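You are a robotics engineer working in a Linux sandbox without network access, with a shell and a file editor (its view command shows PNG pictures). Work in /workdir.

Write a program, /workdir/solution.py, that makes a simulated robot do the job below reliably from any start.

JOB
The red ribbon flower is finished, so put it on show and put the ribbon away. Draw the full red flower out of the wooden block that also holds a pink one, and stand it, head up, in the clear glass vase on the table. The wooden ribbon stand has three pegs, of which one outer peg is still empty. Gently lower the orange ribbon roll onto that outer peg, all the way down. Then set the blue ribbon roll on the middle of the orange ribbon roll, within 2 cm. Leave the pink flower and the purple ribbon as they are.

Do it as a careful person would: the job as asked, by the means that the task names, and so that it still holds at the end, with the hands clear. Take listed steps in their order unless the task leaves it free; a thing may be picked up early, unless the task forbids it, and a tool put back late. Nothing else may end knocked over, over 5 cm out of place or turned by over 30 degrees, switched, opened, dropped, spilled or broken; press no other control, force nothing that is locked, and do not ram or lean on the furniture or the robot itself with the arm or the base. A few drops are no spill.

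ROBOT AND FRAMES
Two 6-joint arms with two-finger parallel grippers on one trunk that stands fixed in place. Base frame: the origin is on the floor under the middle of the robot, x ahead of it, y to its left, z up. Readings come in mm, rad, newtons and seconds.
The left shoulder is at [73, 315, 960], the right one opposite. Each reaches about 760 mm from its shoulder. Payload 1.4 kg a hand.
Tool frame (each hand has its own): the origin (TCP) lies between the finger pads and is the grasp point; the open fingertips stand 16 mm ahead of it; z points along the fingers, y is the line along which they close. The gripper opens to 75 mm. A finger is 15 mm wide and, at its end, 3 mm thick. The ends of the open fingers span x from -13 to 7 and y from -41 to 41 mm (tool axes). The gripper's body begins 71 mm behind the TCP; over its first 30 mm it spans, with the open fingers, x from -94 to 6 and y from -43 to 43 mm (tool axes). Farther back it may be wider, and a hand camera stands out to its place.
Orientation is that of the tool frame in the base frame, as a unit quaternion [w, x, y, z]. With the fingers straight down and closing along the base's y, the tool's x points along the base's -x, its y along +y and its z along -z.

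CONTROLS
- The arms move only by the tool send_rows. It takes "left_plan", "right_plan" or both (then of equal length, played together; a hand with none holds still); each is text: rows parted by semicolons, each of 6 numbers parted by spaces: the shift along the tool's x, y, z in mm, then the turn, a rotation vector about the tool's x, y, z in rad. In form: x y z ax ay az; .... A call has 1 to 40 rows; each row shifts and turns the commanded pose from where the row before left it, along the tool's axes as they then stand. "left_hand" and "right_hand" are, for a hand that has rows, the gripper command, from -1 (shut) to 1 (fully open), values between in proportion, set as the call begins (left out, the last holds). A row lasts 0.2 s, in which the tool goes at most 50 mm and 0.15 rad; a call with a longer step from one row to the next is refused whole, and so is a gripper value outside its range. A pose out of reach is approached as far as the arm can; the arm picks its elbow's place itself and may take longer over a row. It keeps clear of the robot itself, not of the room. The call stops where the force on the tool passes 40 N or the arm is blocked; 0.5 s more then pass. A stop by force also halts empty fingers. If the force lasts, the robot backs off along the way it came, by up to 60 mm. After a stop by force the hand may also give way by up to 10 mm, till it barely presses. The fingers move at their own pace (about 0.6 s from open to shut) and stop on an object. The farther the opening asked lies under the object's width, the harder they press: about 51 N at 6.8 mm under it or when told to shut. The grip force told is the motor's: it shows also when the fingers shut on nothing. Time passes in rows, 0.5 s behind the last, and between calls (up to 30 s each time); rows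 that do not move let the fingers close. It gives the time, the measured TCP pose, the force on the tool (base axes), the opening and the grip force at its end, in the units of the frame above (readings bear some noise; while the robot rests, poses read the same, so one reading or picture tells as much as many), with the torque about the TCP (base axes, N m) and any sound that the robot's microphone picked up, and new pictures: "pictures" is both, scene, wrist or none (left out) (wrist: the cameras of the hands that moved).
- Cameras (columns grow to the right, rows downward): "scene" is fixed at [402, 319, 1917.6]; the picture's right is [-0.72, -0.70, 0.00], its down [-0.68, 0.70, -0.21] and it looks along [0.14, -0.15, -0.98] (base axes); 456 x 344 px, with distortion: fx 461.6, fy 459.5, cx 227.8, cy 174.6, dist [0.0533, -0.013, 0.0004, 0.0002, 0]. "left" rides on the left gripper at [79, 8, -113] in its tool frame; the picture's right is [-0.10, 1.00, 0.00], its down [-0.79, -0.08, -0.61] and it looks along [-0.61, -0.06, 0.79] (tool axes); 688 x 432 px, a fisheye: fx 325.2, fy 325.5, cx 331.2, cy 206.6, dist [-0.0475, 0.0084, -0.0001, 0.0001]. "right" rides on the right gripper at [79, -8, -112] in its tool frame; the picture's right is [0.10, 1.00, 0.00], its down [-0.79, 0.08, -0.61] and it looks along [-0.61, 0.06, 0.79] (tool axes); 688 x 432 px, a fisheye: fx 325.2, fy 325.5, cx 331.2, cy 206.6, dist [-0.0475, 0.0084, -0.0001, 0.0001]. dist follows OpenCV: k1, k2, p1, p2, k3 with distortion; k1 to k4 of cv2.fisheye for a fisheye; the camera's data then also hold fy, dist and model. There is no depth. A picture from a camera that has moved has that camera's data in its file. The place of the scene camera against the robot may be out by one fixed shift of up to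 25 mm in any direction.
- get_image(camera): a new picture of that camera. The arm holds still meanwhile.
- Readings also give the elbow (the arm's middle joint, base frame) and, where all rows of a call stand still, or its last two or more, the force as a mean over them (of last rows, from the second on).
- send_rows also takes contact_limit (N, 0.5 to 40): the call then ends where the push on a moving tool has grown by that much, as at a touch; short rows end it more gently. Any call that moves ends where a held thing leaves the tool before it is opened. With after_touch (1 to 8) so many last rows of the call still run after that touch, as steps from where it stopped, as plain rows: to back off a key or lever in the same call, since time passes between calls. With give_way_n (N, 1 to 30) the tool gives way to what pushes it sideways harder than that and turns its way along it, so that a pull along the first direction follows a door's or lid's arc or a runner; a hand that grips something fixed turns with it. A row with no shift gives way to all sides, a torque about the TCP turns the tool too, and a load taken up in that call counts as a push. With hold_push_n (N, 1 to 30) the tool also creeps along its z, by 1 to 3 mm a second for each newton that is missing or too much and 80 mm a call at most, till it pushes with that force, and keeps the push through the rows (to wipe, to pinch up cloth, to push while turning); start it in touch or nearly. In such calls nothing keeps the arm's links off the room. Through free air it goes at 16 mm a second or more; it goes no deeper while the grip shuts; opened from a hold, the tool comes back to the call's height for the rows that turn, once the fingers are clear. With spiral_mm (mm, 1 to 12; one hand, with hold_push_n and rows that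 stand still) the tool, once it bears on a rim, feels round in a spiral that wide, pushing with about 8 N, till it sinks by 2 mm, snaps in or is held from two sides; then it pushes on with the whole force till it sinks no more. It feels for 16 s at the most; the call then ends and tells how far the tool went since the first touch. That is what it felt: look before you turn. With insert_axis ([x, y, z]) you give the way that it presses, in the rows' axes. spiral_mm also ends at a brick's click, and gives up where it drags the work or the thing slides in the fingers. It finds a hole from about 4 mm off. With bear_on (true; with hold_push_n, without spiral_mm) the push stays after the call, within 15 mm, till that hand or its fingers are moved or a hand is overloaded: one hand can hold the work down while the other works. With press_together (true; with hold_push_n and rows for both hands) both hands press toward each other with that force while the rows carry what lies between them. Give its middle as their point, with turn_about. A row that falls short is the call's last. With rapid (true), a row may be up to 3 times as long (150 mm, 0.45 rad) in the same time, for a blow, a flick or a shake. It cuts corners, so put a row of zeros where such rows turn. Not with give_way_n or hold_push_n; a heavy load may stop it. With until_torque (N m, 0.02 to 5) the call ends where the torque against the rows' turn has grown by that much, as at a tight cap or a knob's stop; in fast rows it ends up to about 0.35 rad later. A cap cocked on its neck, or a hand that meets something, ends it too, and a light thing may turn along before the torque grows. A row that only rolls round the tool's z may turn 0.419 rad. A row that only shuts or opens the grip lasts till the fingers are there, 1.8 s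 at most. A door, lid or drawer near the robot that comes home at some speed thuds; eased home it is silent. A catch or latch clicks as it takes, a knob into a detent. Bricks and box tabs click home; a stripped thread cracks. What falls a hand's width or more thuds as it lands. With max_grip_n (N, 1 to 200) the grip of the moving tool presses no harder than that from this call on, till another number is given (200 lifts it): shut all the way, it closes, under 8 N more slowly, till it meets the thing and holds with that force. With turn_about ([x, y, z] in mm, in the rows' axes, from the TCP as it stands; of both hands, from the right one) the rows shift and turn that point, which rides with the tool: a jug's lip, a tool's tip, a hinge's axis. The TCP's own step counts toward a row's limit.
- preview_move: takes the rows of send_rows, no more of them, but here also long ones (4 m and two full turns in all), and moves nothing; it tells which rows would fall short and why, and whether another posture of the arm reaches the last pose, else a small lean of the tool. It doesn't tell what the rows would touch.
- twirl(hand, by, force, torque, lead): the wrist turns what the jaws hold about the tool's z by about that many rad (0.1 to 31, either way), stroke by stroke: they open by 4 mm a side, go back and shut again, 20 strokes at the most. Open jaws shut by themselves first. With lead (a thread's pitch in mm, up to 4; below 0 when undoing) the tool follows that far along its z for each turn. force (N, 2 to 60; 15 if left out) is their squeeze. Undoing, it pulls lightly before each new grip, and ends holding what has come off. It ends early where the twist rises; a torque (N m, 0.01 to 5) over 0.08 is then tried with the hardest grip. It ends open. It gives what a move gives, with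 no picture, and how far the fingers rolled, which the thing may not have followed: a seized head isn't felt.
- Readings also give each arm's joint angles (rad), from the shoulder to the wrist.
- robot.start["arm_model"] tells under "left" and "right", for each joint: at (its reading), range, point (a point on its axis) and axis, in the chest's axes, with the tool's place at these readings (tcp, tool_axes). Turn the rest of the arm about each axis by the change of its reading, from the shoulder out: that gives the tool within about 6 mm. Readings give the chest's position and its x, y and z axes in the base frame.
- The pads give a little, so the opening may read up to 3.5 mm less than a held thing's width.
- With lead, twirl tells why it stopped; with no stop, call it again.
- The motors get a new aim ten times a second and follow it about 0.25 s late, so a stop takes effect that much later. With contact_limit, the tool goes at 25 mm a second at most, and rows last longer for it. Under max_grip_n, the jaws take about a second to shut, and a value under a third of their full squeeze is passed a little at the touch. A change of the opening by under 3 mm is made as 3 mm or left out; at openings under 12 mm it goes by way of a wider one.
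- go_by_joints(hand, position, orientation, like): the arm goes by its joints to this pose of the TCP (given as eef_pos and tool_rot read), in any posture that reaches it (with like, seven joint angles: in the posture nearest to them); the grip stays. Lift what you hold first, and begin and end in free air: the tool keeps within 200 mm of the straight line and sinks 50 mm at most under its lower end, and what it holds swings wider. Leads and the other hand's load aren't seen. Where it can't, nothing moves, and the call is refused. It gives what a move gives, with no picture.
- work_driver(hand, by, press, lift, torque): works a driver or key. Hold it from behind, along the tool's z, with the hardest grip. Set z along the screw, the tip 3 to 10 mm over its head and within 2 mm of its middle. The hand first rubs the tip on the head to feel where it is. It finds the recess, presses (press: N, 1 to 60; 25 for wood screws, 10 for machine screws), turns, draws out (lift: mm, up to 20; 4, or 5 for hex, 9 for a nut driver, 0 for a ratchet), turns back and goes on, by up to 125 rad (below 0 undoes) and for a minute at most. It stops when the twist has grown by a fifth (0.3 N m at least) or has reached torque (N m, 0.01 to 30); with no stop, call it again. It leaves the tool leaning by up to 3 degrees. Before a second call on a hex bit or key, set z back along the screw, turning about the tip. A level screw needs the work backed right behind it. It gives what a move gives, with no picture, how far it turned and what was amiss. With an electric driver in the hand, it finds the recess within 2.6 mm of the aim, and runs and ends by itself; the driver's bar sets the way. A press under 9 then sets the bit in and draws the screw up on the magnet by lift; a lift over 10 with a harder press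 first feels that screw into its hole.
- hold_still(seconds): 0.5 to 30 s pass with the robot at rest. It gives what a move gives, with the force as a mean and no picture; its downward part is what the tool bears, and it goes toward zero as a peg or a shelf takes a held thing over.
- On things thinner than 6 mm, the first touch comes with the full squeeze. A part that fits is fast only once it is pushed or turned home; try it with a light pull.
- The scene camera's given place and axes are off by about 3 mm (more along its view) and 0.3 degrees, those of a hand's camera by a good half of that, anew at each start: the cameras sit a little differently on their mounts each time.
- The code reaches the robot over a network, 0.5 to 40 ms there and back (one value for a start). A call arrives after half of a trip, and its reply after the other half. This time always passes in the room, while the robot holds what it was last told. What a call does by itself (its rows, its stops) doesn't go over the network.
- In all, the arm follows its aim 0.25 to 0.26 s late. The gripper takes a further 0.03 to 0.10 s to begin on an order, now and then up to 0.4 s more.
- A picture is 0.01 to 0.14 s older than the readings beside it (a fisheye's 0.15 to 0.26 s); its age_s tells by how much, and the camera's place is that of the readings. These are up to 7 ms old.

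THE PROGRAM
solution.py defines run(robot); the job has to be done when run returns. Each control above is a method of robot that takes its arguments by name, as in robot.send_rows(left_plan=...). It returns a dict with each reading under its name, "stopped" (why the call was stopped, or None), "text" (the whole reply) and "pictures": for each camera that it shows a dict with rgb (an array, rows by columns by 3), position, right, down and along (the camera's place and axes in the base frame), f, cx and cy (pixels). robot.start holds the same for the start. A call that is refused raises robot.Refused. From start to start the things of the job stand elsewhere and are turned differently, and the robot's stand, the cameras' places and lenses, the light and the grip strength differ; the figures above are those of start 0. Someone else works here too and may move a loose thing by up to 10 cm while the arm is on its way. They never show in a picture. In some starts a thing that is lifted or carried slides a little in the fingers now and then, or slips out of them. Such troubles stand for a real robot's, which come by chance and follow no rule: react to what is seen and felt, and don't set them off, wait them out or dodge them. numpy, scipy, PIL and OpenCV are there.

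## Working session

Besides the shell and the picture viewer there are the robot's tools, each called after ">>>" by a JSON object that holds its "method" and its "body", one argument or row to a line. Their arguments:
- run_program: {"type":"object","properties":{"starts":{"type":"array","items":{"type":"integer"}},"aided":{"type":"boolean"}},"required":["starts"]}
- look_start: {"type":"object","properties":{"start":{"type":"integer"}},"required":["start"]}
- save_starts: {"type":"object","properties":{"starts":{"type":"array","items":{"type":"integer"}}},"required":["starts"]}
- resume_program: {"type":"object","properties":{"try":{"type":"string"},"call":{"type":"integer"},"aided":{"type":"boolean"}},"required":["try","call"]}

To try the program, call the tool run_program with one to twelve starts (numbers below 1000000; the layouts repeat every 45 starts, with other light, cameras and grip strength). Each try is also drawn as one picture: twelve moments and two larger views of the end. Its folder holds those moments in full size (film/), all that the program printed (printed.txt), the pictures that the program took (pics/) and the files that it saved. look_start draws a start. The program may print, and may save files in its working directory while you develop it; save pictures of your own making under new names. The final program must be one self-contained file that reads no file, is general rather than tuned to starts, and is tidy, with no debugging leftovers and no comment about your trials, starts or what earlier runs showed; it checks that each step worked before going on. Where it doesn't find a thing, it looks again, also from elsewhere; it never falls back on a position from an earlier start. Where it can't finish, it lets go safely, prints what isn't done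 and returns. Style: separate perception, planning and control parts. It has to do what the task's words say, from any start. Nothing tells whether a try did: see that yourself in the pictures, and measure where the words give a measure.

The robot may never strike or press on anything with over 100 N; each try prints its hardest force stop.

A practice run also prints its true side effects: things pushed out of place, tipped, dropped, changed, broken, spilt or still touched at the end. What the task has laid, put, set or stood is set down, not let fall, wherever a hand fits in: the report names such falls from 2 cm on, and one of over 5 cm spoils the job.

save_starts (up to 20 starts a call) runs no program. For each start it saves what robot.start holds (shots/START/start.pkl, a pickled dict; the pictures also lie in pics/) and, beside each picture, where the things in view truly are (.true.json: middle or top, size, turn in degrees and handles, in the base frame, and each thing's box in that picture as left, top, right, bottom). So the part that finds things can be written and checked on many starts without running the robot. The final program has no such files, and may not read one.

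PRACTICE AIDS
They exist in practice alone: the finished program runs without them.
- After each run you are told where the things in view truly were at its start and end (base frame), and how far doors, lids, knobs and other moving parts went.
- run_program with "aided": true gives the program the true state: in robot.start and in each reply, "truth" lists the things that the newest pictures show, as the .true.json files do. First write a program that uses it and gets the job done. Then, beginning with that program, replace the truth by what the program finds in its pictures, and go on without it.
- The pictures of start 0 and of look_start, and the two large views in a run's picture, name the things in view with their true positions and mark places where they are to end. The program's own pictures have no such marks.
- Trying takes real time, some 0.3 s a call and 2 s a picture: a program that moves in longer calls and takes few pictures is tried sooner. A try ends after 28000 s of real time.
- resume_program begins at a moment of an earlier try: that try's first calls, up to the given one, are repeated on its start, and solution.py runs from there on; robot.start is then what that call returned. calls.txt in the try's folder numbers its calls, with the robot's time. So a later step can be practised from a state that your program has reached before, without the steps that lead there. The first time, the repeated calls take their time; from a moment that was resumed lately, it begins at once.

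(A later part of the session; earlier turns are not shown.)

>>> {"method": "run_program", "body": {
  "starts": [113155,755062,554671,302111,700445,587058,840878,28388,38568,567444,796654]
}}

```text
start 113155: the program ran to its end; ended at 215 s after 128 calls; force stops 0; side effects: none; picture: runs/043_start113155/film.png
truly, at the start (base frame, mm): finished flower middle [671.0, 280.0, 868.0], turned -90.0 degrees; glass vase middle [526.0, 105.0, 825.0], turned 61.0 degrees; ribbon roll middle [582.0, -251.0, 772.0], turned 170.0 degrees; third ribbon stand peg top [680.0, -165.0, 776.0], turned -90.0 degrees; ribbon roll middle [511.0, -140.0, 772.0], turned 124.0 degrees; glued petal middle [489.0, 283.0, 954.0], its own corners [[496.0, 291.0, 949.0], [481.0, 293.0, 963.0], [479.0, 276.0, 962.0], [495.0, 274.0, 949.0]], 84% lying open; glued petal middle [496.0, 280.0, 965.0], its own corners [[500.0, 288.0, 958.0], [493.0, 288.0, 977.0], [493.0, 272.0, 977.0], [500.0, 272.0, 958.0]], 44% lying open; glued petal middle [505.0, 306.0, 954.0], its own corners [[515.0, 303.0, 949.0], [508.0, 318.0, 962.0], [493.0, 311.0, 962.0], [500.0, 296.0, 949.0]], 84% lying open; glued petal middle [501.0, 256.0, 954.0], its own corners [[498.0, 266.0, 948.0], [489.0, 254.0, 963.0], [503.0, 244.0, 963.0], [512.0, 258.0, 950.0]], 82% lying open; ribbon end middle [578.0, -275.0, 773.0], its own corners [[554.0, -254.0, 760.0], [610.0, -272.0, 760.0], [610.0, -272.0, 785.0], [554.0, -254.0, 785.0]], 16% lying open; finished flower middle [521.0, 280.0, 868.0], turned -90.0 degrees; ribbon end middle [484.0, -132.0, 773.0], its own corners [[495.0, -116.0, 760.0], [479.0, -149.0, 760.0], [480.0, -150.0, 785.0], [495.0, -116.0, 785.0]], 17% lying open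; glued petal middle [516.0, 300.0, 966.0], its own corners [[524.0, 297.0, 959.0], [523.0, 303.0, 979.0], [507.0, 303.0, 978.0], [508.0, 296.0, 958.0]], 42% lying open; glued petal middle [526.0, 254.0, 955.0], its own corners [[516.0, 257.0, 950.0], [521.0, 242.0, 964.0], [537.0, 248.0, 965.0], [532.0, 263.0, 951.0]], 81% lying open; glued petal middle [533.0, 303.0, 955.0], its own corners [[536.0, 292.0, 951.0], [545.0, 305.0, 965.0], [532.0, 315.0, 964.0], [523.0, 302.0, 950.0]], 78% lying open; glued petal middle [536.0, 280.0, 967.0], its own corners [[533.0, 272.0, 959.0], [539.0, 272.0, 979.0], [538.0, 288.0, 979.0], [533.0, 288.0, 959.0]], 37% lying open
truly, at the end (base frame, mm): finished flower middle [541.0, 98.0, 858.0], turned -65.0 degrees; glass vase middle [526.0, 105.0, 825.0], turned 61.0 degrees; ribbon roll middle [684.0, -165.0, 788.0], turned 120.0 degrees; third ribbon stand peg top [683.0, -166.0, 776.0], turned -89.0 degrees; ribbon roll middle [683.0, -167.0, 813.0], turned 117.0 degrees; glued petal middle [489.0, 283.0, 954.0], its own corners [[496.0, 291.0, 949.0], [481.0, 293.0, 963.0], [479.0, 276.0, 962.0], [495.0, 274.0, 949.0]], 84% lying open; glued petal middle [505.0, 306.0, 954.0], its own corners [[515.0, 303.0, 949.0], [508.0, 318.0, 962.0], [493.0, 311.0, 962.0], [500.0, 296.0, 949.0]], 84% lying open; glued petal middle [496.0, 280.0, 965.0], its own corners [[500.0, 288.0, 958.0], [493.0, 288.0, 977.0], [493.0, 272.0, 977.0], [500.0, 272.0, 958.0]], 44% lying open; glued petal middle [516.0, 300.0, 966.0], its own corners [[524.0, 297.0, 959.0], [523.0, 303.0, 979.0], [507.0, 303.0, 978.0], [508.0, 296.0, 958.0]], 42% lying open; glued petal middle [533.0, 303.0, 955.0], its own corners [[536.0, 292.0, 951.0], [545.0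, 305.0, 965.0], [532.0, 315.0, 964.0], [523.0, 302.0, 950.0]], 78% lying open; glued petal middle [501.0, 256.0, 954.0], its own corners [[498.0, 266.0, 948.0], [489.0, 254.0, 963.0], [503.0, 244.0, 963.0], [512.0, 258.0, 950.0]], 82% lying open; glued petal middle [515.0, 261.0, 966.0], its own corners [[507.0, 264.0, 958.0], [506.0, 258.0, 978.0], [522.0, 257.0, 979.0], [524.0, 263.0, 959.0]], 38% lying open; glued petal middle [536.0, 280.0, 967.0], its own corners [[533.0, 272.0, 959.0], [539.0, 272.0, 979.0], [538.0, 288.0, 979.0], [533.0, 288.0, 959.0]], 37% lying open; finished flower middle [521.0, 280.0, 868.0], turned -90.0 degrees; glued petal middle [526.0, 254.0, 955.0], its own corners [[516.0, 257.0, 950.0], [521.0, 242.0, 964.0], [537.0, 248.0, 965.0], [532.0, 263.0, 951.0]], 81% lying open; glued petal middle [545.0, 276.0, 956.0], its own corners [[537.0, 269.0, 950.0], [552.0, 267.0, 965.0], [554.0, 283.0, 966.0], [540.0, 285.0, 950.0]], 80% lying open

start 755062: the program ran to its end; ended at 228 s after 144 calls; force stops 0; side effects: none; picture: runs/043_start755062/film.png
truly, at the start (base frame, mm): finished flower middle [671.0, 280.0, 868.0], turned -90.0 degrees; glass vase middle [668.0, 173.0, 825.0], turned 162.0 degrees; ribbon roll middle [518.0, -164.0, 772.0], turned -110.0 degrees; third ribbon stand peg top [680.0, -165.0, 776.0], turned -90.0 degrees; ribbon roll middle [542.0, -53.0, 772.0], turned -91.0 degrees; glued petal middle [489.0, 283.0, 954.0], its own corners [[496.0, 291.0, 949.0], [481.0, 293.0, 963.0], [479.0, 276.0, 962.0], [495.0, 274.0, 949.0]], 84% lying open; glued petal middle [505.0, 306.0, 954.0], its own corners [[515.0, 303.0, 949.0], [508.0, 318.0, 962.0], [493.0, 311.0, 962.0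], [500.0, 296.0, 949.0]], 84% lying open; glued petal middle [501.0, 256.0, 954.0], its own corners [[498.0, 266.0, 948.0], [489.0, 254.0, 963.0], [503.0, 244.0, 963.0], [512.0, 258.0, 950.0]], 82% lying open; finished flower middle [521.0, 280.0, 868.0], turned -90.0 degrees; ribbon end middle [541.0, -172.0, 773.0], its own corners [[516.0, -192.0, 760.0], [543.0, -140.0, 760.0], [543.0, -140.0, 785.0], [516.0, -192.0, 785.0]], 15% lying open; glued petal middle [516.0, 300.0, 966.0], its own corners [[524.0, 297.0, 959.0], [523.0, 303.0, 979.0], [507.0, 303.0, 978.0], [508.0, 296.0, 958.0]], 42% lying open; glued petal middle [515.0, 261.0, 966.0], its own corners [[507.0, 264.0, 958.0], [506.0, 258.0, 978.0], [522.0, 257.0, 979.0], [524.0, 263.0, 959.0]], 38% lying open; glued petal middle [526.0, 254.0, 955.0], its own corners [[516.0, 257.0, 950.0], [521.0, 242.0, 964.0], [537.0, 248.0, 965.0], [532.0, 263.0, 951.0]], 81% lying open; glued petal middle [533.0, 303.0, 955.0], its own corners [[536.0, 292.0, 951.0], [545.0, 305.0, 965.0], [532.0, 315.0, 964.0], [523.0, 302.0, 950.0]], 78% lying open; glued petal middle [536.0, 280.0, 967.0], its own corners [[533.0, 272.0, 959.0], [539.0, 272.0, 979.0], [538.0, 288.0, 979.0], [533.0, 288.0, 959.0]], 37% lying open; glued petal middle [545.0, 276.0, 956.0], its own corners [[537.0, 269.0, 950.0], [552.0, 267.0, 965.0], [554.0, 283.0, 966.0], [540.0, 285.0, 950.0]], 80% lying open
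truly, at the end (base frame, mm): finished flower middle [684.0, 176.0, 858.0], turned -13.0 degrees; glass vase middle [668.0, 173.0, 825.0], turned 162.0 degrees; ribbon roll middle [683.0, -164.0, 788.0], turned -100.0 degrees; third ribbon stand peg top [683.0, -165.0, 776.0], turned -89.0 degrees; ribbon roll middle [683.0, -165.0, 813.0], turned -88.0 degrees; glued petal middle [489.0, 283.0, 954.0], its own corners [[496.0, 291.0, 949.0], [481.0, 293.0, 963.0], [479.0, 276.0, 962.0], [495.0, 274.0, 949.0]], 84% lying open; glued petal middle [505.0, 306.0, 954.0], its own corners [[515.0, 303.0, 949.0], [508.0, 318.0, 962.0], [493.0, 311.0, 962.0], [500.0, 296.0, 949.0]], 84% lying open; glued petal middle [516.0, 300.0, 966.0], its own corners [[524.0, 297.0, 959.0], [523.0, 303.0, 979.0], [507.0, 303.0, 978.0], [508.0, 296.0, 958.0]], 42% lying open; glued petal middle [533.0, 303.0, 955.0], its own corners [[536.0, 292.0, 951.0], [545.0, 305.0, 965.0], [532.0, 315.0, 964.0], [523.0, 302.0, 950.0]], 78% lying open; glued petal middle [501.0, 256.0, 954.0], its own corners [[498.0, 266.0, 948.0], [489.0, 254.0, 963.0], [503.0, 244.0, 963.0], [512.0, 258.0, 950.0]], 82% lying open; glued petal middle [515.0, 261.0, 966.0], its own corners [[507.0, 264.0, 958.0], [506.0, 258.0, 978.0], [522.0, 257.0, 979.0], [524.0, 263.0, 959.0]], 38% lying open; glued petal middle [536.0, 280.0, 967.0], its own corners [[533.0, 272.0, 959.0], [539.0, 272.0, 979.0], [538.0, 288.0, 979.0], [533.0, 288.0, 959.0]], 37% lying open; finished flower middle [521.0, 280.0, 868.0], turned -90.0 degrees; glued petal middle [526.0, 254.0, 955.0], its own corners [[516.0, 257.0, 950.0], [521.0, 242.0, 964.0], [537.0, 248.0, 965.0], [532.0, 263.0, 951.0]], 81% lying open; glued petal middle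 [545.0, 276.0, 956.0], its own corners [[537.0, 269.0, 950.0], [552.0, 267.0, 965.0], [554.0, 283.0, 966.0], [540.0, 285.0, 950.0]], 80% lying open

start 554671: the program ran to its end; ended at 221 s after 140 calls; force stops 0; side effects: none; picture: runs/043_start554671/film.png
truly, at the start (base frame, mm): finished flower middle [571.0, 180.0, 868.0], turned -90.0 degrees; glass vase middle [522.0, 49.0, 825.0], turned 7.0 degrees; ribbon roll middle [483.0, -401.0, 772.0], turned -131.0 degrees; third ribbon stand peg top [580.0, -265.0, 776.0], turned -90.0 degrees; ribbon roll middle [483.0, -111.0, 772.0], turned -130.0 degrees; glued petal middle [405.0, 206.0, 954.0], its own corners [[415.0, 203.0, 949.0], [408.0, 218.0, 962.0], [393.0, 211.0, 962.0], [400.0, 196.0, 949.0]], 84% lying open; finished flower middle [421.0, 180.0, 868.0], turned -90.0 degrees; glued petal middle [433.0, 203.0, 955.0], its own corners [[436.0, 192.0, 951.0], [445.0, 205.0, 965.0], [432.0, 215.0, 964.0], [423.0, 202.0, 950.0]], 78% lying open; glued petal middle [416.0, 200.0, 966.0], its own corners [[424.0, 197.0, 959.0], [423.0, 203.0, 979.0], [407.0, 203.0, 978.0], [408.0, 196.0, 958.0]], 42% lying open; glued petal middle [389.0, 183.0, 954.0], its own corners [[396.0, 191.0, 949.0], [381.0, 193.0, 963.0], [379.0, 176.0, 962.0], [395.0, 174.0, 949.0]], 84% lying open; glued petal middle [396.0, 180.0, 965.0], its own corners [[400.0, 188.0, 958.0], [393.0, 188.0, 977.0], [393.0, 172.0, 977.0], [400.0, 172.0, 958.0]], 44% lying open; glued petal middle [436.0, 180.0, 967.0], its own corners [[433.0, 172.0, 959.0], [439.0, 172.0, 979.0], [438.0, 188.0, 979.0], [433.0, 188.0, 959.0]], 37% lying open; glued petal middle [445.0, 176.0, 956.0], its own corners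 [[437.0, 169.0, 950.0], [452.0, 167.0, 965.0], [454.0, 183.0, 966.0], [440.0, 185.0, 950.0]], 80% lying open; glued petal middle [401.0, 156.0, 954.0], its own corners [[398.0, 166.0, 948.0], [389.0, 154.0, 963.0], [403.0, 144.0, 963.0], [412.0, 158.0, 950.0]], 82% lying open; glued petal middle [415.0, 161.0, 966.0], its own corners [[407.0, 164.0, 958.0], [406.0, 158.0, 978.0], [422.0, 157.0, 979.0], [424.0, 163.0, 959.0]], 38% lying open; glued petal middle [426.0, 154.0, 955.0], its own corners [[416.0, 157.0, 950.0], [421.0, 142.0, 964.0], [437.0, 148.0, 965.0], [432.0, 163.0, 951.0]], 81% lying open
truly, at the end (base frame, mm): finished flower middle [538.0, 49.0, 858.0], turned -17.0 degrees; glass vase middle [521.0, 48.0, 825.0], turned 9.0 degrees; ribbon roll middle [580.0, -264.0, 788.0], turned -63.0 degrees; third ribbon stand peg top [580.0, -265.0, 776.0], turned -90.0 degrees; ribbon roll middle [581.0, -265.0, 813.0], turned -73.0 degrees; glued petal middle [404.0, 206.0, 954.0], its own corners [[415.0, 203.0, 949.0], [407.0, 218.0, 962.0], [392.0, 211.0, 962.0], [400.0, 196.0, 949.0]], 83% lying open; glued petal middle [415.0, 200.0, 966.0], its own corners [[424.0, 197.0, 959.0], [423.0, 203.0, 979.0], [406.0, 202.0, 978.0], [407.0, 196.0, 958.0]], 43% lying open; glued petal middle [388.0, 183.0, 954.0], its own corners [[396.0, 191.0, 949.0], [380.0, 193.0, 962.0], [378.0, 176.0, 962.0], [394.0, 174.0, 949.0]], 84% lying open; glued petal middle [396.0, 180.0, 965.0], its own corners [[399.0, 188.0, 958.0], [393.0, 188.0, 977.0], [392.0, 172.0, 977.0], [399.0, 172.0, 958.0]], 44% lying open; glued petal middle [433.0, 203.0, 955.0], its own corners [[436.0, 192.0, 951.0], [444.0, 205.0, 965.0], [431.0, 214.0, 964.0], [422.0, 202.0, 950.0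]], 78% lying open; glued petal middle [435.0, 180.0, 967.0], its own corners [[432.0, 172.0, 959.0], [438.0, 172.0, 979.0], [437.0, 188.0, 979.0], [432.0, 188.0, 959.0]], 39% lying open; glued petal middle [401.0, 156.0, 954.0], its own corners [[397.0, 166.0, 948.0], [389.0, 154.0, 963.0], [402.0, 144.0, 963.0], [412.0, 158.0, 950.0]], 82% lying open; glued petal middle [414.0, 161.0, 966.0], its own corners [[407.0, 164.0, 958.0], [405.0, 158.0, 978.0], [422.0, 157.0, 979.0], [423.0, 163.0, 959.0]], 37% lying open; finished flower middle [420.0, 180.0, 868.0], turned -90.0 degrees; glued petal middle [444.0, 176.0, 956.0], its own corners [[437.0, 169.0, 950.0], [451.0, 167.0, 965.0], [453.0, 183.0, 966.0], [439.0, 185.0, 950.0]], 77% lying open; glued petal middle [426.0, 154.0, 955.0], its own corners [[416.0, 157.0, 950.0], [420.0, 142.0, 964.0], [436.0, 148.0, 965.0], [431.0, 163.0, 951.0]], 80% lying open

start 302111: the program ran to its end; ended at 275 s after 163 calls; force stops 0; side effects: none; picture: runs/043_start302111/film.png
truly, at the start (base frame, mm): finished flower middle [671.0, 380.0, 868.0], turned -90.0 degrees; glass vase middle [572.0, 154.0, 825.0], turned -28.0 degrees; ribbon roll middle [529.0, -185.0, 772.0], turned 151.0 degrees; third ribbon stand peg top [680.0, -65.0, 776.0], turned -90.0 degrees; ribbon roll middle [564.0, 27.0, 772.0], turned 167.0 degrees; ribbon end middle [518.0, -207.0, 773.0], its own corners [[502.0, -179.0, 760.0], [549.0, -214.0, 760.0], [549.0, -214.0, 785.0], [502.0, -179.0, 785.0]], 16% lying open; glued petal middle [505.0, 406.0, 954.0], its own corners [[515.0, 403.0, 949.0], [508.0, 418.0, 962.0], [493.0, 411.0, 962.0], [500.0, 396.0, 949.0]], 84% lying open; glued petal middle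 [489.0, 383.0, 954.0], its own corners [[496.0, 391.0, 949.0], [481.0, 393.0, 963.0], [479.0, 376.0, 962.0], [495.0, 374.0, 949.0]], 84% lying open; glued petal middle [496.0, 380.0, 965.0], its own corners [[500.0, 388.0, 958.0], [493.0, 388.0, 977.0], [493.0, 372.0, 977.0], [500.0, 372.0, 958.0]], 44% lying open; glued petal middle [516.0, 400.0, 966.0], its own corners [[524.0, 397.0, 959.0], [523.0, 403.0, 979.0], [507.0, 403.0, 978.0], [508.0, 396.0, 958.0]], 42% lying open; finished flower middle [521.0, 380.0, 868.0], turned -90.0 degrees; glued petal middle [533.0, 403.0, 955.0], its own corners [[536.0, 392.0, 951.0], [545.0, 405.0, 965.0], [532.0, 415.0, 964.0], [523.0, 402.0, 950.0]], 78% lying open; glued petal middle [501.0, 356.0, 954.0], its own corners [[498.0, 366.0, 948.0], [489.0, 354.0, 963.0], [503.0, 344.0, 963.0], [512.0, 358.0, 950.0]], 82% lying open; glued petal middle [515.0, 361.0, 966.0], its own corners [[507.0, 364.0, 958.0], [506.0, 358.0, 978.0], [522.0, 357.0, 979.0], [524.0, 363.0, 959.0]], 38% lying open; glued petal middle [536.0, 380.0, 967.0], its own corners [[533.0, 372.0, 959.0], [539.0, 372.0, 979.0], [538.0, 388.0, 979.0], [533.0, 388.0, 959.0]], 37% lying open; glued petal middle [545.0, 376.0, 956.0], its own corners [[537.0, 369.0, 950.0], [552.0, 367.0, 965.0], [554.0, 383.0, 966.0], [540.0, 385.0, 950.0]], 80% lying open
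truly, at the end (base frame, mm): finished flower middle [587.0, 148.0, 858.0], turned -51.0 degrees; glass vase middle [572.0, 154.0, 825.0], turned -28.0 degrees; ribbon roll middle [679.0, -67.0, 788.0], turned 113.0 degrees; third ribbon stand peg top [678.0, -66.0, 776.0], turned -91.0 degrees; ribbon roll middle [679.0, -67.0, 813.0], turned 148.0 degrees; glued petal middle [488.0, 383.0, 954.0], its own corners [[496.0, 391.0, 949.0], [480.0, 393.0, 963.0], [478.0, 376.0, 962.0], [494.0, 374.0, 949.0]], 85% lying open; glued petal middle [496.0, 380.0, 965.0], its own corners [[499.0, 388.0, 958.0], [493.0, 388.0, 977.0], [492.0, 372.0, 977.0], [499.0, 372.0, 958.0]], 43% lying open; glued petal middle [504.0, 406.0, 954.0], its own corners [[515.0, 403.0, 949.0], [507.0, 418.0, 962.0], [492.0, 411.0, 962.0], [500.0, 396.0, 949.0]], 85% lying open; glued petal middle [515.0, 400.0, 966.0], its own corners [[524.0, 397.0, 959.0], [523.0, 403.0, 979.0], [507.0, 403.0, 978.0], [507.0, 396.0, 958.0]], 41% lying open; glued petal middle [501.0, 356.0, 954.0], its own corners [[497.0, 366.0, 948.0], [489.0, 354.0, 963.0], [502.0, 344.0, 963.0], [512.0, 358.0, 950.0]], 83% lying open; glued petal middle [514.0, 361.0, 966.0], its own corners [[507.0, 364.0, 958.0], [505.0, 358.0, 978.0], [522.0, 357.0, 979.0], [523.0, 363.0, 959.0]], 38% lying open; glued petal middle [533.0, 402.0, 955.0], its own corners [[536.0, 392.0, 951.0], [545.0, 405.0, 965.0], [531.0, 414.0, 964.0], [523.0, 402.0, 950.0]], 78% lying open; glued petal middle [535.0, 380.0, 967.0], its own corners [[532.0, 372.0, 959.0], [538.0, 372.0, 979.0], [538.0, 388.0, 979.0], [532.0, 388.0, 959.0]], 37% lying open; glued petal middle [526.0, 354.0, 956.0], its own corners [[516.0, 357.0, 950.0], [521.0,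 342.0, 964.0], [536.0, 348.0, 965.0], [531.0, 363.0, 951.0]], 81% lying open; finished flower middle [520.0, 380.0, 868.0], turned -90.0 degrees; glued petal middle [544.0, 376.0, 956.0], its own corners [[537.0, 369.0, 950.0], [551.0, 367.0, 965.0], [553.0, 383.0, 966.0], [539.0, 385.0, 950.0]], 79% lying open

start 700445: the program ran to its end; ended at 210 s after 138 calls; force stops 0; side effects: none; picture: runs/043_start700445/film.png
truly, at the start (base frame, mm): finished flower middle [571.0, 180.0, 868.0], turned -90.0 degrees; glass vase middle [429.0, -37.0, 825.0], turned -77.0 degrees; ribbon roll middle [481.0, -284.0, 772.0], turned -101.0 degrees; third ribbon stand peg top [580.0, -265.0, 776.0], turned -90.0 degrees; ribbon roll middle [437.0, -181.0, 772.0], turned -41.0 degrees; glued petal middle [405.0, 206.0, 954.0], its own corners [[415.0, 203.0, 949.0], [408.0, 218.0, 962.0], [393.0, 211.0, 962.0], [400.0, 196.0, 949.0]], 84% lying open; finished flower middle [421.0, 180.0, 868.0], turned -90.0 degrees; glued petal middle [433.0, 203.0, 955.0], its own corners [[436.0, 192.0, 951.0], [445.0, 205.0, 965.0], [432.0, 215.0, 964.0], [423.0, 202.0, 950.0]], 78% lying open; glued petal middle [416.0, 200.0, 966.0], its own corners [[424.0, 197.0, 959.0], [423.0, 203.0, 979.0], [407.0, 203.0, 978.0], [408.0, 196.0, 958.0]], 42% lying open; glued petal middle [389.0, 183.0, 954.0], its own corners [[396.0, 191.0, 949.0], [381.0, 193.0, 963.0], [379.0, 176.0, 962.0], [395.0, 174.0, 949.0]], 84% lying open; glued petal middle [396.0, 180.0, 965.0], its own corners [[400.0, 188.0, 958.0], [393.0, 188.0, 977.0], [393.0, 172.0, 977.0], [400.0, 172.0, 958.0]], 44% lying open; glued petal middle [436.0, 180.0, 967.0], its own corners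 [[433.0, 172.0, 959.0], [439.0, 172.0, 979.0], [438.0, 188.0, 979.0], [433.0, 188.0, 959.0]], 37% lying open; glued petal middle [445.0, 176.0, 956.0], its own corners [[437.0, 169.0, 950.0], [452.0, 167.0, 965.0], [454.0, 183.0, 966.0], [440.0, 185.0, 950.0]], 80% lying open; ribbon end middle [505.0, -288.0, 773.0], its own corners [[483.0, -312.0, 760.0], [502.0, -256.0, 760.0], [502.0, -256.0, 785.0], [483.0, -312.0, 785.0]], 16% lying open; glued petal middle [401.0, 156.0, 954.0], its own corners [[398.0, 166.0, 948.0], [389.0, 154.0, 963.0], [403.0, 144.0, 963.0], [412.0, 158.0, 950.0]], 82% lying open; glued petal middle [415.0, 161.0, 966.0], its own corners [[407.0, 164.0, 958.0], [406.0, 158.0, 978.0], [422.0, 157.0, 979.0], [424.0, 163.0, 959.0]], 38% lying open
truly, at the end (base frame, mm): finished flower middle [443.0, -44.0, 858.0], turned -56.0 degrees; glass vase middle [428.0, -37.0, 825.0], turned -76.0 degrees; ribbon roll middle [580.0, -265.0, 788.0], turned -61.0 degrees; third ribbon stand peg top [580.0, -266.0, 776.0], turned -90.0 degrees; ribbon roll middle [579.0, -265.0, 813.0], turned -53.0 degrees; glued petal middle [405.0, 206.0, 954.0], its own corners [[415.0, 203.0, 949.0], [408.0, 218.0, 962.0], [393.0, 211.0, 962.0], [400.0, 196.0, 949.0]], 85% lying open; glued petal middle [416.0, 200.0, 966.0], its own corners [[424.0, 197.0, 959.0], [423.0, 203.0, 979.0], [407.0, 203.0, 978.0], [408.0, 196.0, 958.0]], 42% lying open; glued petal middle [389.0, 183.0, 954.0], its own corners [[396.0, 191.0, 949.0], [381.0, 193.0, 963.0], [379.0, 176.0, 962.0], [395.0, 174.0, 949.0]], 84% lying open; glued petal middle [396.0, 180.0, 965.0], its own corners [[400.0, 188.0, 958.0], [393.0, 188.0, 977.0], [393.0, 172.0, 977.0], [400.0, 172.0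, 958.0]], 44% lying open; glued petal middle [433.0, 203.0, 955.0], its own corners [[436.0, 192.0, 951.0], [445.0, 205.0, 965.0], [432.0, 215.0, 964.0], [423.0, 202.0, 950.0]], 78% lying open; glued petal middle [436.0, 180.0, 967.0], its own corners [[433.0, 172.0, 959.0], [439.0, 172.0, 979.0], [438.0, 188.0, 979.0], [433.0, 188.0, 959.0]], 37% lying open; glued petal middle [401.0, 156.0, 954.0], its own corners [[398.0, 166.0, 948.0], [389.0, 154.0, 963.0], [403.0, 144.0, 963.0], [412.0, 158.0, 950.0]], 82% lying open; glued petal middle [415.0, 161.0, 966.0], its own corners [[407.0, 164.0, 958.0], [406.0, 158.0, 978.0], [422.0, 157.0, 979.0], [424.0, 163.0, 959.0]], 39% lying open; finished flower middle [421.0, 180.0, 868.0], turned -90.0 degrees; glued petal middle [445.0, 176.0, 956.0], its own corners [[437.0, 169.0, 950.0], [452.0, 167.0, 965.0], [454.0, 183.0, 966.0], [440.0, 185.0, 950.0]], 80% lying open; glued petal middle [426.0, 154.0, 955.0], its own corners [[416.0, 157.0, 950.0], [421.0, 142.0, 964.0], [437.0, 148.0, 965.0], [432.0, 163.0, 951.0]], 81% lying open

start 587058: the program ran to its end; ended at 237 s after 142 calls; force stops 0; side effects: none; picture: runs/043_start587058/film.png
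truly, at the start (base frame, mm): finished flower middle [621.0, 330.0, 868.0], turned -90.0 degrees; glass vase middle [537.0, 215.0, 825.0], turned -106.0 degrees; ribbon roll middle [491.0, -258.0, 772.0], turned -60.0 degrees; third ribbon stand peg top [630.0, -115.0, 776.0], turned -90.0 degrees; ribbon roll middle [516.0, -35.0, 772.0], turned -5.0 degrees; finished flower middle [471.0, 330.0, 868.0], turned -90.0 degrees; ribbon end middle [512.0, -245.0, 773.0], its own corners [[511.0, -278.0, 760.0], [488.0, -223.0, 760.0], [488.0, -223.0, 785.0], [511.0, -278.0, 785.0]], 15% lying open; glued petal middle [455.0, 356.0, 954.0], its own corners [[465.0, 353.0, 949.0], [458.0, 368.0, 962.0], [443.0, 361.0, 962.0], [450.0, 346.0, 949.0]], 84% lying open; glued petal middle [476.0, 304.0, 955.0], its own corners [[466.0, 307.0, 950.0], [471.0, 292.0, 964.0], [487.0, 298.0, 965.0], [482.0, 313.0, 951.0]], 81% lying open; glued petal middle [466.0, 350.0, 966.0], its own corners [[474.0, 347.0, 959.0], [473.0, 353.0, 979.0], [457.0, 353.0, 978.0], [458.0, 346.0, 958.0]], 42% lying open; glued petal middle [483.0, 353.0, 955.0], its own corners [[486.0, 342.0, 951.0], [495.0, 355.0, 965.0], [482.0, 365.0, 964.0], [473.0, 352.0, 950.0]], 78% lying open; glued petal middle [486.0, 330.0, 967.0], its own corners [[483.0, 322.0, 959.0], [489.0, 322.0, 979.0], [488.0, 338.0, 979.0], [483.0, 338.0, 959.0]], 37% lying open; glued petal middle [495.0, 326.0, 956.0], its own corners [[487.0, 319.0, 950.0], [502.0, 317.0, 965.0], [504.0, 333.0, 966.0], [490.0, 335.0, 950.0]], 80% lying open; flower stand middle [550.0, 330.0, 785.0], turned -90.0 degrees; glued petal middle [589.0, 334.0, 954.0], its own corners [[596.0, 341.0, 949.0], [581.0, 343.0, 963.0], [579.0, 327.0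, 962.0], [595.0, 325.0, 949.0]], 83% lying open; glued petal middle [599.0, 307.0, 953.0], its own corners [[597.0, 317.0, 948.0], [587.0, 304.0, 960.0], [600.0, 294.0, 961.0], [610.0, 307.0, 948.0]], 85% lying open
truly, at the end (base frame, mm): finished flower middle [549.0, 226.0, 858.0], turned 10.0 degrees; glass vase middle [537.0, 215.0, 825.0], turned -106.0 degrees; ribbon roll middle [634.0, -114.0, 788.0], turned -59.0 degrees; third ribbon stand peg top [633.0, -115.0, 776.0], turned -89.0 degrees; ribbon roll middle [634.0, -115.0, 813.0], turned -4.0 degrees; glued petal middle [438.0, 333.0, 954.0], its own corners [[446.0, 341.0, 949.0], [431.0, 342.0, 963.0], [428.0, 326.0, 962.0], [444.0, 324.0, 949.0]], 86% lying open; glued petal middle [454.0, 356.0, 954.0], its own corners [[465.0, 353.0, 949.0], [457.0, 368.0, 962.0], [443.0, 361.0, 962.0], [450.0, 346.0, 949.0]], 84% lying open; glued petal middle [446.0, 330.0, 965.0], its own corners [[450.0, 338.0, 958.0], [443.0, 338.0, 977.0], [442.0, 322.0, 977.0], [450.0, 322.0, 958.0]], 43% lying open; glued petal middle [465.0, 349.0, 966.0], its own corners [[474.0, 346.0, 959.0], [473.0, 353.0, 979.0], [457.0, 352.0, 978.0], [458.0, 346.0, 958.0]], 41% lying open; glued petal middle [451.0, 306.0, 954.0], its own corners [[448.0, 316.0, 948.0], [439.0, 304.0, 963.0], [452.0, 294.0, 963.0], [462.0, 307.0, 950.0]], 83% lying open; glued petal middle [483.0, 352.0, 955.0], its own corners [[486.0, 342.0, 951.0], [495.0, 355.0, 965.0], [481.0, 364.0, 964.0], [473.0, 352.0, 950.0]], 78% lying open; glued petal middle [465.0, 311.0, 966.0], its own corners [[457.0, 314.0, 958.0], [456.0, 308.0, 978.0], [472.0, 307.0, 979.0], [473.0, 313.0, 959.0]], 38% lying open; glued petal middle [485.0, 330.0, 967.0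], its own corners [[482.0, 322.0, 959.0], [488.0, 322.0, 979.0], [488.0, 338.0, 979.0], [482.0, 338.0, 959.0]], 36% lying open; finished flower middle [470.0, 330.0, 868.0], turned -90.0 degrees; glued petal middle [476.0, 304.0, 955.0], its own corners [[466.0, 307.0, 950.0], [471.0, 292.0, 964.0], [486.0, 298.0, 965.0], [482.0, 313.0, 951.0]], 81% lying open; glued petal middle [494.0, 326.0, 956.0], its own corners [[487.0, 319.0, 950.0], [502.0, 316.0, 965.0], [503.0, 333.0, 966.0], [489.0, 335.0, 950.0]], 80% lying open

start 840878: the program ran to its end; ended at 212 s after 127 calls; force stops 0; side effects: none; picture: runs/043_start840878/film.png
truly, at the start (base frame, mm): finished flower middle [621.0, 130.0, 868.0], turned -90.0 degrees; glass vase middle [622.0, 17.0, 825.0], turned -159.0 degrees; ribbon roll middle [542.0, -447.0, 772.0], turned -27.0 degrees; third ribbon stand peg top [630.0, -315.0, 776.0], turned -90.0 degrees; ribbon roll middle [506.0, -223.0, 772.0], turned -162.0 degrees; ribbon end middle [490.0, -246.0, 773.0], its own corners [[478.0, -232.0, 760.0], [506.0, -256.0, 760.0], [506.0, -256.0, 785.0], [478.0, -232.0, 785.0]], 18% lying open; glued petal middle [455.0, 156.0, 954.0], its own corners [[465.0, 153.0, 949.0], [458.0, 168.0, 962.0], [443.0, 161.0, 962.0], [450.0, 146.0, 949.0]], 84% lying open; glued petal middle [466.0, 150.0, 966.0], its own corners [[474.0, 147.0, 959.0], [473.0, 153.0, 979.0], [457.0, 153.0, 978.0], [458.0, 146.0, 958.0]], 42% lying open; glued petal middle [439.0, 133.0, 954.0], its own corners [[446.0, 141.0, 949.0], [431.0, 143.0, 963.0], [429.0, 126.0, 962.0], [445.0, 124.0, 949.0]], 84% lying open; glued petal middle [483.0, 153.0, 955.0], its own corners [[486.0, 142.0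, 951.0], [495.0, 155.0, 965.0], [482.0, 165.0, 964.0], [473.0, 152.0, 950.0]], 78% lying open; finished flower middle [471.0, 130.0, 868.0], turned -90.0 degrees; glued petal middle [446.0, 130.0, 965.0], its own corners [[450.0, 138.0, 958.0], [443.0, 138.0, 977.0], [443.0, 122.0, 977.0], [450.0, 122.0, 958.0]], 44% lying open; glued petal middle [486.0, 130.0, 967.0], its own corners [[483.0, 122.0, 959.0], [489.0, 122.0, 979.0], [488.0, 138.0, 979.0], [483.0, 138.0, 959.0]], 37% lying open; glued petal middle [495.0, 126.0, 956.0], its own corners [[487.0, 119.0, 950.0], [502.0, 117.0, 965.0], [504.0, 133.0, 966.0], [490.0, 135.0, 950.0]], 80% lying open; glued petal middle [451.0, 106.0, 954.0], its own corners [[448.0, 116.0, 948.0], [439.0, 104.0, 963.0], [453.0, 94.0, 963.0], [462.0, 108.0, 950.0]], 82% lying open; glued petal middle [465.0, 111.0, 966.0], its own corners [[457.0, 114.0, 958.0], [456.0, 108.0, 978.0], [472.0, 107.0, 979.0], [474.0, 113.0, 959.0]], 38% lying open
truly, at the end (base frame, mm): finished flower middle [638.0, 21.0, 858.0], turned -12.0 degrees; glass vase middle [622.0, 17.0, 825.0], turned -159.0 degrees; ribbon roll middle [630.0, -316.0, 788.0], turned -55.0 degrees; third ribbon stand peg top [629.0, -315.0, 776.0], turned -90.0 degrees; ribbon roll middle [629.0, -316.0, 813.0], turned -170.0 degrees; glued petal middle [455.0, 156.0, 954.0], its own corners [[465.0, 153.0, 949.0], [458.0, 168.0, 962.0], [443.0, 161.0, 962.0], [450.0, 146.0, 949.0]], 84% lying open; glued petal middle [466.0, 150.0, 966.0], its own corners [[474.0, 147.0, 959.0], [473.0, 153.0, 979.0], [457.0, 153.0, 978.0], [458.0, 146.0, 958.0]], 42% lying open; glued petal middle [439.0, 133.0, 954.0], its own corners [[446.0, 141.0, 949.0], [431.0, 143.0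, 963.0], [429.0, 126.0, 962.0], [445.0, 124.0, 949.0]], 84% lying open; glued petal middle [446.0, 130.0, 965.0], its own corners [[450.0, 138.0, 958.0], [443.0, 138.0, 977.0], [443.0, 122.0, 977.0], [450.0, 122.0, 958.0]], 44% lying open; glued petal middle [483.0, 153.0, 955.0], its own corners [[486.0, 142.0, 951.0], [495.0, 155.0, 965.0], [482.0, 165.0, 964.0], [473.0, 152.0, 950.0]], 78% lying open; glued petal middle [486.0, 130.0, 967.0], its own corners [[483.0, 122.0, 959.0], [489.0, 122.0, 979.0], [488.0, 138.0, 979.0], [483.0, 138.0, 959.0]], 37% lying open; glued petal middle [451.0, 106.0, 954.0], its own corners [[448.0, 116.0, 948.0], [439.0, 104.0, 963.0], [453.0, 94.0, 963.0], [462.0, 108.0, 950.0]], 82% lying open; glued petal middle [465.0, 111.0, 966.0], its own corners [[457.0, 114.0, 958.0], [456.0, 108.0, 978.0], [472.0, 107.0, 979.0], [474.0, 113.0, 959.0]], 38% lying open; finished flower middle [471.0, 130.0, 868.0], turned -90.0 degrees; glued petal middle [495.0, 126.0, 956.0], its own corners [[487.0, 119.0, 950.0], [502.0, 117.0, 965.0], [504.0, 133.0, 966.0], [490.0, 135.0, 950.0]], 80% lying open

start 28388: the program ran to its end; ended at 220 s after 138 calls; force stops 0; side effects: none; picture: runs/043_start28388/film.png
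truly, at the start (base frame, mm): finished flower middle [521.0, 330.0, 868.0], turned -90.0 degrees; glass vase middle [426.0, 190.0, 825.0], turned -26.0 degrees; ribbon roll middle [415.0, -87.0, 772.0], turned -164.0 degrees; third ribbon stand peg top [530.0, -115.0, 776.0], turned -90.0 degrees; ribbon roll middle [443.0, 5.0, 772.0], turned -94.0 degrees; ribbon end middle [423.0, -110.0, 773.0], its own corners [[391.0, -102.0, 760.0], [449.0, -93.0, 760.0], [449.0, -93.0, 785.0], [391.0, -102.0, 785.0]], 15% lying open; glued petal middle [355.0, 356.0, 954.0], its own corners [[365.0, 353.0, 949.0], [358.0, 368.0, 962.0], [343.0, 361.0, 962.0], [350.0, 346.0, 949.0]], 84% lying open; glued petal middle [383.0, 353.0, 955.0], its own corners [[386.0, 342.0, 951.0], [395.0, 355.0, 965.0], [382.0, 365.0, 964.0], [373.0, 352.0, 950.0]], 78% lying open; glued petal middle [366.0, 350.0, 966.0], its own corners [[374.0, 347.0, 959.0], [373.0, 353.0, 979.0], [357.0, 353.0, 978.0], [358.0, 346.0, 958.0]], 42% lying open; glued petal middle [339.0, 333.0, 954.0], its own corners [[346.0, 341.0, 949.0], [331.0, 343.0, 963.0], [329.0, 326.0, 962.0], [345.0, 324.0, 949.0]], 84% lying open; finished flower middle [371.0, 330.0, 868.0], turned -90.0 degrees; glued petal middle [346.0, 330.0, 965.0], its own corners [[350.0, 338.0, 958.0], [343.0, 338.0, 977.0], [343.0, 322.0, 977.0], [350.0, 322.0, 958.0]], 44% lying open; glued petal middle [386.0, 330.0, 967.0], its own corners [[383.0, 322.0, 959.0], [389.0, 322.0, 979.0], [388.0, 338.0, 979.0], [383.0, 338.0, 959.0]], 37% lying open; glued petal middle [395.0, 326.0, 956.0], its own corners [[387.0, 319.0, 950.0], [402.0, 317.0, 965.0], [404.0, 333.0, 966.0], [390.0, 335.0, 950.0]], 80% lying open; sponge middle [645.0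, -280.0, 776.0]; glued petal middle [351.0, 306.0, 954.0], its own corners [[348.0, 316.0, 948.0], [339.0, 304.0, 963.0], [353.0, 294.0, 963.0], [362.0, 308.0, 950.0]], 82% lying open
truly, at the end (base frame, mm): finished flower middle [440.0, 197.0, 858.0], turned 0.0 degrees; glass vase middle [426.0, 190.0, 825.0], turned -26.0 degrees; ribbon roll middle [532.0, -115.0, 788.0], turned 132.0 degrees; third ribbon stand peg top [531.0, -115.0, 776.0], turned -90.0 degrees; ribbon roll middle [530.0, -115.0, 813.0], turned -69.0 degrees; glued petal middle [355.0, 356.0, 954.0], its own corners [[365.0, 353.0, 949.0], [358.0, 368.0, 962.0], [343.0, 361.0, 962.0], [350.0, 346.0, 949.0]], 84% lying open; glued petal middle [339.0, 333.0, 954.0], its own corners [[346.0, 341.0, 949.0], [331.0, 343.0, 963.0], [329.0, 326.0, 962.0], [345.0, 324.0, 949.0]], 84% lying open; glued petal middle [366.0, 350.0, 966.0], its own corners [[374.0, 347.0, 959.0], [373.0, 353.0, 979.0], [357.0, 353.0, 978.0], [358.0, 346.0, 958.0]], 42% lying open; glued petal middle [346.0, 330.0, 965.0], its own corners [[350.0, 338.0, 958.0], [343.0, 338.0, 977.0], [343.0, 322.0, 977.0], [350.0, 322.0, 958.0]], 44% lying open; glued petal middle [383.0, 353.0, 955.0], its own corners [[386.0, 342.0, 951.0], [395.0, 355.0, 965.0], [382.0, 365.0, 964.0], [373.0, 352.0, 950.0]], 78% lying open; glued petal middle [351.0, 306.0, 954.0], its own corners [[348.0, 316.0, 948.0], [339.0, 304.0, 963.0], [353.0, 294.0, 963.0], [362.0, 308.0, 950.0]], 82% lying open; glued petal middle [386.0, 330.0, 967.0], its own corners [[383.0, 322.0, 959.0], [389.0, 322.0, 979.0], [388.0, 338.0, 979.0], [383.0, 338.0, 959.0]], 37% lying open; glued petal middle [365.0, 311.0, 966.0], its own corners [[357.0, 314.0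, 958.0], [356.0, 308.0, 978.0], [372.0, 307.0, 979.0], [374.0, 313.0, 959.0]], 38% lying open; glued petal middle [395.0, 326.0, 956.0], its own corners [[387.0, 319.0, 950.0], [402.0, 317.0, 965.0], [404.0, 333.0, 966.0], [390.0, 335.0, 950.0]], 80% lying open; finished flower middle [371.0, 330.0, 868.0], turned -90.0 degrees; glued petal middle [376.0, 304.0, 955.0], its own corners [[366.0, 307.0, 950.0], [371.0, 292.0, 964.0], [387.0, 298.0, 965.0], [382.0, 313.0, 951.0]], 81% lying open

start 38568: the program ran to its end; ended at 231 s after 138 calls; force stops 0; side effects: none; picture: runs/043_start38568/film.png
truly, at the start (base frame, mm): finished flower middle [621.0, 230.0, 868.0], turned -90.0 degrees; glass vase middle [631.0, 123.0, 825.0], turned -15.0 degrees; ribbon roll middle [530.0, -298.0, 772.0], turned 159.0 degrees; third ribbon stand peg top [630.0, -215.0, 776.0], turned -90.0 degrees; ribbon roll middle [506.0, -80.0, 772.0], turned -158.0 degrees; glued petal middle [439.0, 233.0, 954.0], its own corners [[446.0, 241.0, 949.0], [431.0, 243.0, 963.0], [429.0, 226.0, 962.0], [445.0, 224.0, 949.0]], 84% lying open; ribbon end middle [522.0, -321.0, 773.0], its own corners [[502.0, -295.0, 760.0], [554.0, -323.0, 760.0], [554.0, -324.0, 785.0], [502.0, -295.0, 785.0]], 14% lying open; glued petal middle [455.0, 256.0, 954.0], its own corners [[465.0, 253.0, 949.0], [458.0, 268.0, 962.0], [443.0, 261.0, 962.0], [450.0, 246.0, 949.0]], 84% lying open; glued petal middle [446.0, 230.0, 965.0], its own corners [[450.0, 238.0, 958.0], [443.0, 238.0, 977.0], [443.0, 222.0, 977.0], [450.0, 222.0, 958.0]], 44% lying open; finished flower middle [471.0, 230.0, 868.0], turned -90.0 degrees; glued petal middle [451.0, 206.0, 954.0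], its own corners [[448.0, 216.0, 948.0], [439.0, 204.0, 963.0], [453.0, 194.0, 963.0], [462.0, 208.0, 950.0]], 82% lying open; glued petal middle [466.0, 250.0, 966.0], its own corners [[474.0, 247.0, 959.0], [473.0, 253.0, 979.0], [457.0, 253.0, 978.0], [458.0, 246.0, 958.0]], 42% lying open; glued petal middle [483.0, 253.0, 955.0], its own corners [[486.0, 242.0, 951.0], [495.0, 255.0, 965.0], [482.0, 265.0, 964.0], [473.0, 252.0, 950.0]], 78% lying open; glued petal middle [465.0, 211.0, 966.0], its own corners [[457.0, 214.0, 958.0], [456.0, 208.0, 978.0], [472.0, 207.0, 979.0], [474.0, 213.0, 959.0]], 38% lying open; glued petal middle [476.0, 204.0, 955.0], its own corners [[466.0, 207.0, 950.0], [471.0, 192.0, 964.0], [487.0, 198.0, 965.0], [482.0, 213.0, 951.0]], 81% lying open; glued petal middle [486.0, 230.0, 967.0], its own corners [[483.0, 222.0, 959.0], [489.0, 222.0, 979.0], [488.0, 238.0, 979.0], [483.0, 238.0, 959.0]], 37% lying open
truly, at the end (base frame, mm): finished flower middle [647.0, 126.0, 858.0], turned -27.0 degrees; glass vase middle [631.0, 123.0, 825.0], turned -15.0 degrees; ribbon roll middle [631.0, -215.0, 788.0], turned 131.0 degrees; third ribbon stand peg top [630.0, -215.0, 776.0], turned -90.0 degrees; ribbon roll middle [631.0, -216.0, 813.0], turned -163.0 degrees; glued petal middle [455.0, 256.0, 954.0], its own corners [[465.0, 253.0, 949.0], [458.0, 268.0, 962.0], [443.0, 261.0, 962.0], [450.0, 246.0, 949.0]], 85% lying open; glued petal middle [439.0, 233.0, 954.0], its own corners [[446.0, 241.0, 949.0], [431.0, 243.0, 963.0], [429.0, 226.0, 962.0], [445.0, 224.0, 949.0]], 85% lying open; glued petal middle [466.0, 250.0, 966.0], its own corners [[474.0, 247.0, 959.0], [473.0, 253.0, 979.0], [457.0, 253.0, 978.0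], [458.0, 246.0, 958.0]], 42% lying open; glued petal middle [446.0, 230.0, 965.0], its own corners [[450.0, 238.0, 958.0], [443.0, 238.0, 977.0], [443.0, 222.0, 977.0], [450.0, 222.0, 958.0]], 44% lying open; glued petal middle [483.0, 253.0, 955.0], its own corners [[486.0, 242.0, 951.0], [495.0, 255.0, 965.0], [481.0, 265.0, 964.0], [473.0, 252.0, 950.0]], 78% lying open; glued petal middle [451.0, 206.0, 954.0], its own corners [[448.0, 216.0, 948.0], [439.0, 204.0, 963.0], [453.0, 194.0, 963.0], [462.0, 208.0, 950.0]], 82% lying open; glued petal middle [465.0, 211.0, 966.0], its own corners [[457.0, 214.0, 958.0], [456.0, 208.0, 978.0], [472.0, 207.0, 979.0], [474.0, 213.0, 959.0]], 39% lying open; glued petal middle [486.0, 230.0, 967.0], its own corners [[483.0, 222.0, 959.0], [489.0, 222.0, 979.0], [488.0, 238.0, 979.0], [483.0, 238.0, 959.0]], 37% lying open; finished flower middle [471.0, 230.0, 868.0], turned -90.0 degrees; glued petal middle [495.0, 226.0, 956.0], its own corners [[487.0, 219.0, 950.0], [502.0, 217.0, 965.0], [504.0, 233.0, 966.0], [490.0, 235.0, 950.0]], 80% lying open; glued petal middle [476.0, 204.0, 955.0], its own corners [[466.0, 207.0, 950.0], [471.0, 192.0, 964.0], [487.0, 198.0, 965.0], [482.0, 213.0, 951.0]], 81% lying open

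start 567444: the program ran to its end; ended at 226 s after 141 calls; force stops 0; side effects: none; picture: runs/043_start567444/film.png
truly, at the start (base frame, mm): finished flower middle [521.0, 230.0, 868.0], turned -90.0 degrees; glass vase middle [463.0, 87.0, 825.0], turned 0.0 degrees; ribbon roll middle [391.0, -214.0, 772.0], turned 154.0 degrees; third ribbon stand peg top [530.0, -215.0, 776.0], turned -90.0 degrees; ribbon roll middle [437.0, -118.0, 772.0], turned 108.0 degrees; ribbon end middle [381.0, -236.0, 773.0], its own corners [[363.0, -209.0, 760.0], [412.0, -242.0, 760.0], [412.0, -242.0, 785.0], [363.0, -209.0, 785.0]], 15% lying open; glued petal middle [355.0, 256.0, 954.0], its own corners [[365.0, 253.0, 949.0], [358.0, 268.0, 962.0], [343.0, 261.0, 962.0], [350.0, 246.0, 949.0]], 84% lying open; glued petal middle [383.0, 253.0, 955.0], its own corners [[386.0, 242.0, 951.0], [395.0, 255.0, 965.0], [382.0, 265.0, 964.0], [373.0, 252.0, 950.0]], 78% lying open; glued petal middle [366.0, 250.0, 966.0], its own corners [[374.0, 247.0, 959.0], [373.0, 253.0, 979.0], [357.0, 253.0, 978.0], [358.0, 246.0, 958.0]], 42% lying open; finished flower middle [371.0, 230.0, 868.0], turned -90.0 degrees; glued petal middle [339.0, 233.0, 954.0], its own corners [[346.0, 241.0, 949.0], [331.0, 243.0, 963.0], [329.0, 226.0, 962.0], [345.0, 224.0, 949.0]], 84% lying open; glued petal middle [395.0, 226.0, 956.0], its own corners [[387.0, 219.0, 950.0], [402.0, 217.0, 965.0], [404.0, 233.0, 966.0], [390.0, 235.0, 950.0]], 80% lying open; glued petal middle [386.0, 230.0, 967.0], its own corners [[383.0, 222.0, 959.0], [389.0, 222.0, 979.0], [388.0, 238.0, 979.0], [383.0, 238.0, 959.0]], 37% lying open; glued petal middle [346.0, 230.0, 965.0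], its own corners [[350.0, 238.0, 958.0], [343.0, 238.0, 977.0], [343.0, 222.0, 977.0], [350.0, 222.0, 958.0]], 44% lying open; glued petal middle [505.0, 256.0, 953.0], its own corners [[515.0, 253.0, 949.0], [508.0, 268.0, 962.0], [493.0, 261.0, 961.0], [500.0, 247.0, 948.0]], 86% lying open; glued petal middle [365.0, 211.0, 966.0], its own corners [[357.0, 214.0, 958.0], [356.0, 208.0, 978.0], [372.0, 207.0, 979.0], [374.0, 213.0, 959.0]], 38% lying open
truly, at the end (base frame, mm): finished flower middle [479.0, 87.0, 858.0], turned -31.0 degrees; glass vase middle [463.0, 87.0, 825.0], turned 0.0 degrees; ribbon roll middle [532.0, -215.0, 788.0], turned 132.0 degrees; third ribbon stand peg top [531.0, -215.0, 776.0], turned -90.0 degrees; ribbon roll middle [531.0, -216.0, 813.0], turned 123.0 degrees; glued petal middle [355.0, 256.0, 954.0], its own corners [[365.0, 253.0, 949.0], [358.0, 268.0, 962.0], [343.0, 261.0, 962.0], [350.0, 246.0, 949.0]], 85% lying open; glued petal middle [366.0, 250.0, 966.0], its own corners [[374.0, 247.0, 959.0], [373.0, 253.0, 979.0], [357.0, 253.0, 978.0], [358.0, 246.0, 958.0]], 42% lying open; glued petal middle [339.0, 233.0, 954.0], its own corners [[346.0, 241.0, 949.0], [331.0, 243.0, 963.0], [329.0, 226.0, 962.0], [345.0, 224.0, 949.0]], 84% lying open; glued petal middle [346.0, 230.0, 965.0], its own corners [[350.0, 238.0, 958.0], [343.0, 238.0, 977.0], [343.0, 222.0, 977.0], [350.0, 222.0, 958.0]], 44% lying open; glued petal middle [383.0, 253.0, 955.0], its own corners [[386.0, 242.0, 951.0], [395.0, 255.0, 965.0], [382.0, 265.0, 964.0], [373.0, 252.0, 950.0]], 78% lying open; glued petal middle [386.0, 230.0, 967.0], its own corners [[383.0, 222.0, 959.0], [389.0, 222.0, 979.0], [388.0, 238.0, 979.0], [383.0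, 238.0, 959.0]], 37% lying open; glued petal middle [365.0, 211.0, 966.0], its own corners [[357.0, 214.0, 958.0], [356.0, 208.0, 978.0], [372.0, 207.0, 979.0], [374.0, 213.0, 959.0]], 38% lying open; glued petal middle [351.0, 206.0, 954.0], its own corners [[348.0, 216.0, 948.0], [339.0, 204.0, 963.0], [353.0, 194.0, 963.0], [362.0, 208.0, 950.0]], 82% lying open; glued petal middle [395.0, 226.0, 956.0], its own corners [[387.0, 219.0, 950.0], [402.0, 217.0, 965.0], [404.0, 233.0, 966.0], [390.0, 235.0, 950.0]], 80% lying open; finished flower middle [371.0, 230.0, 868.0], turned -90.0 degrees; glued petal middle [376.0, 204.0, 955.0], its own corners [[366.0, 207.0, 950.0], [371.0, 192.0, 964.0], [387.0, 198.0, 965.0], [382.0, 213.0, 951.0]], 81% lying open

start 796654: the program ran to its end; ended at 247 s after 143 calls; force stops 0; side effects: none; picture: runs/043_start796654/film.png
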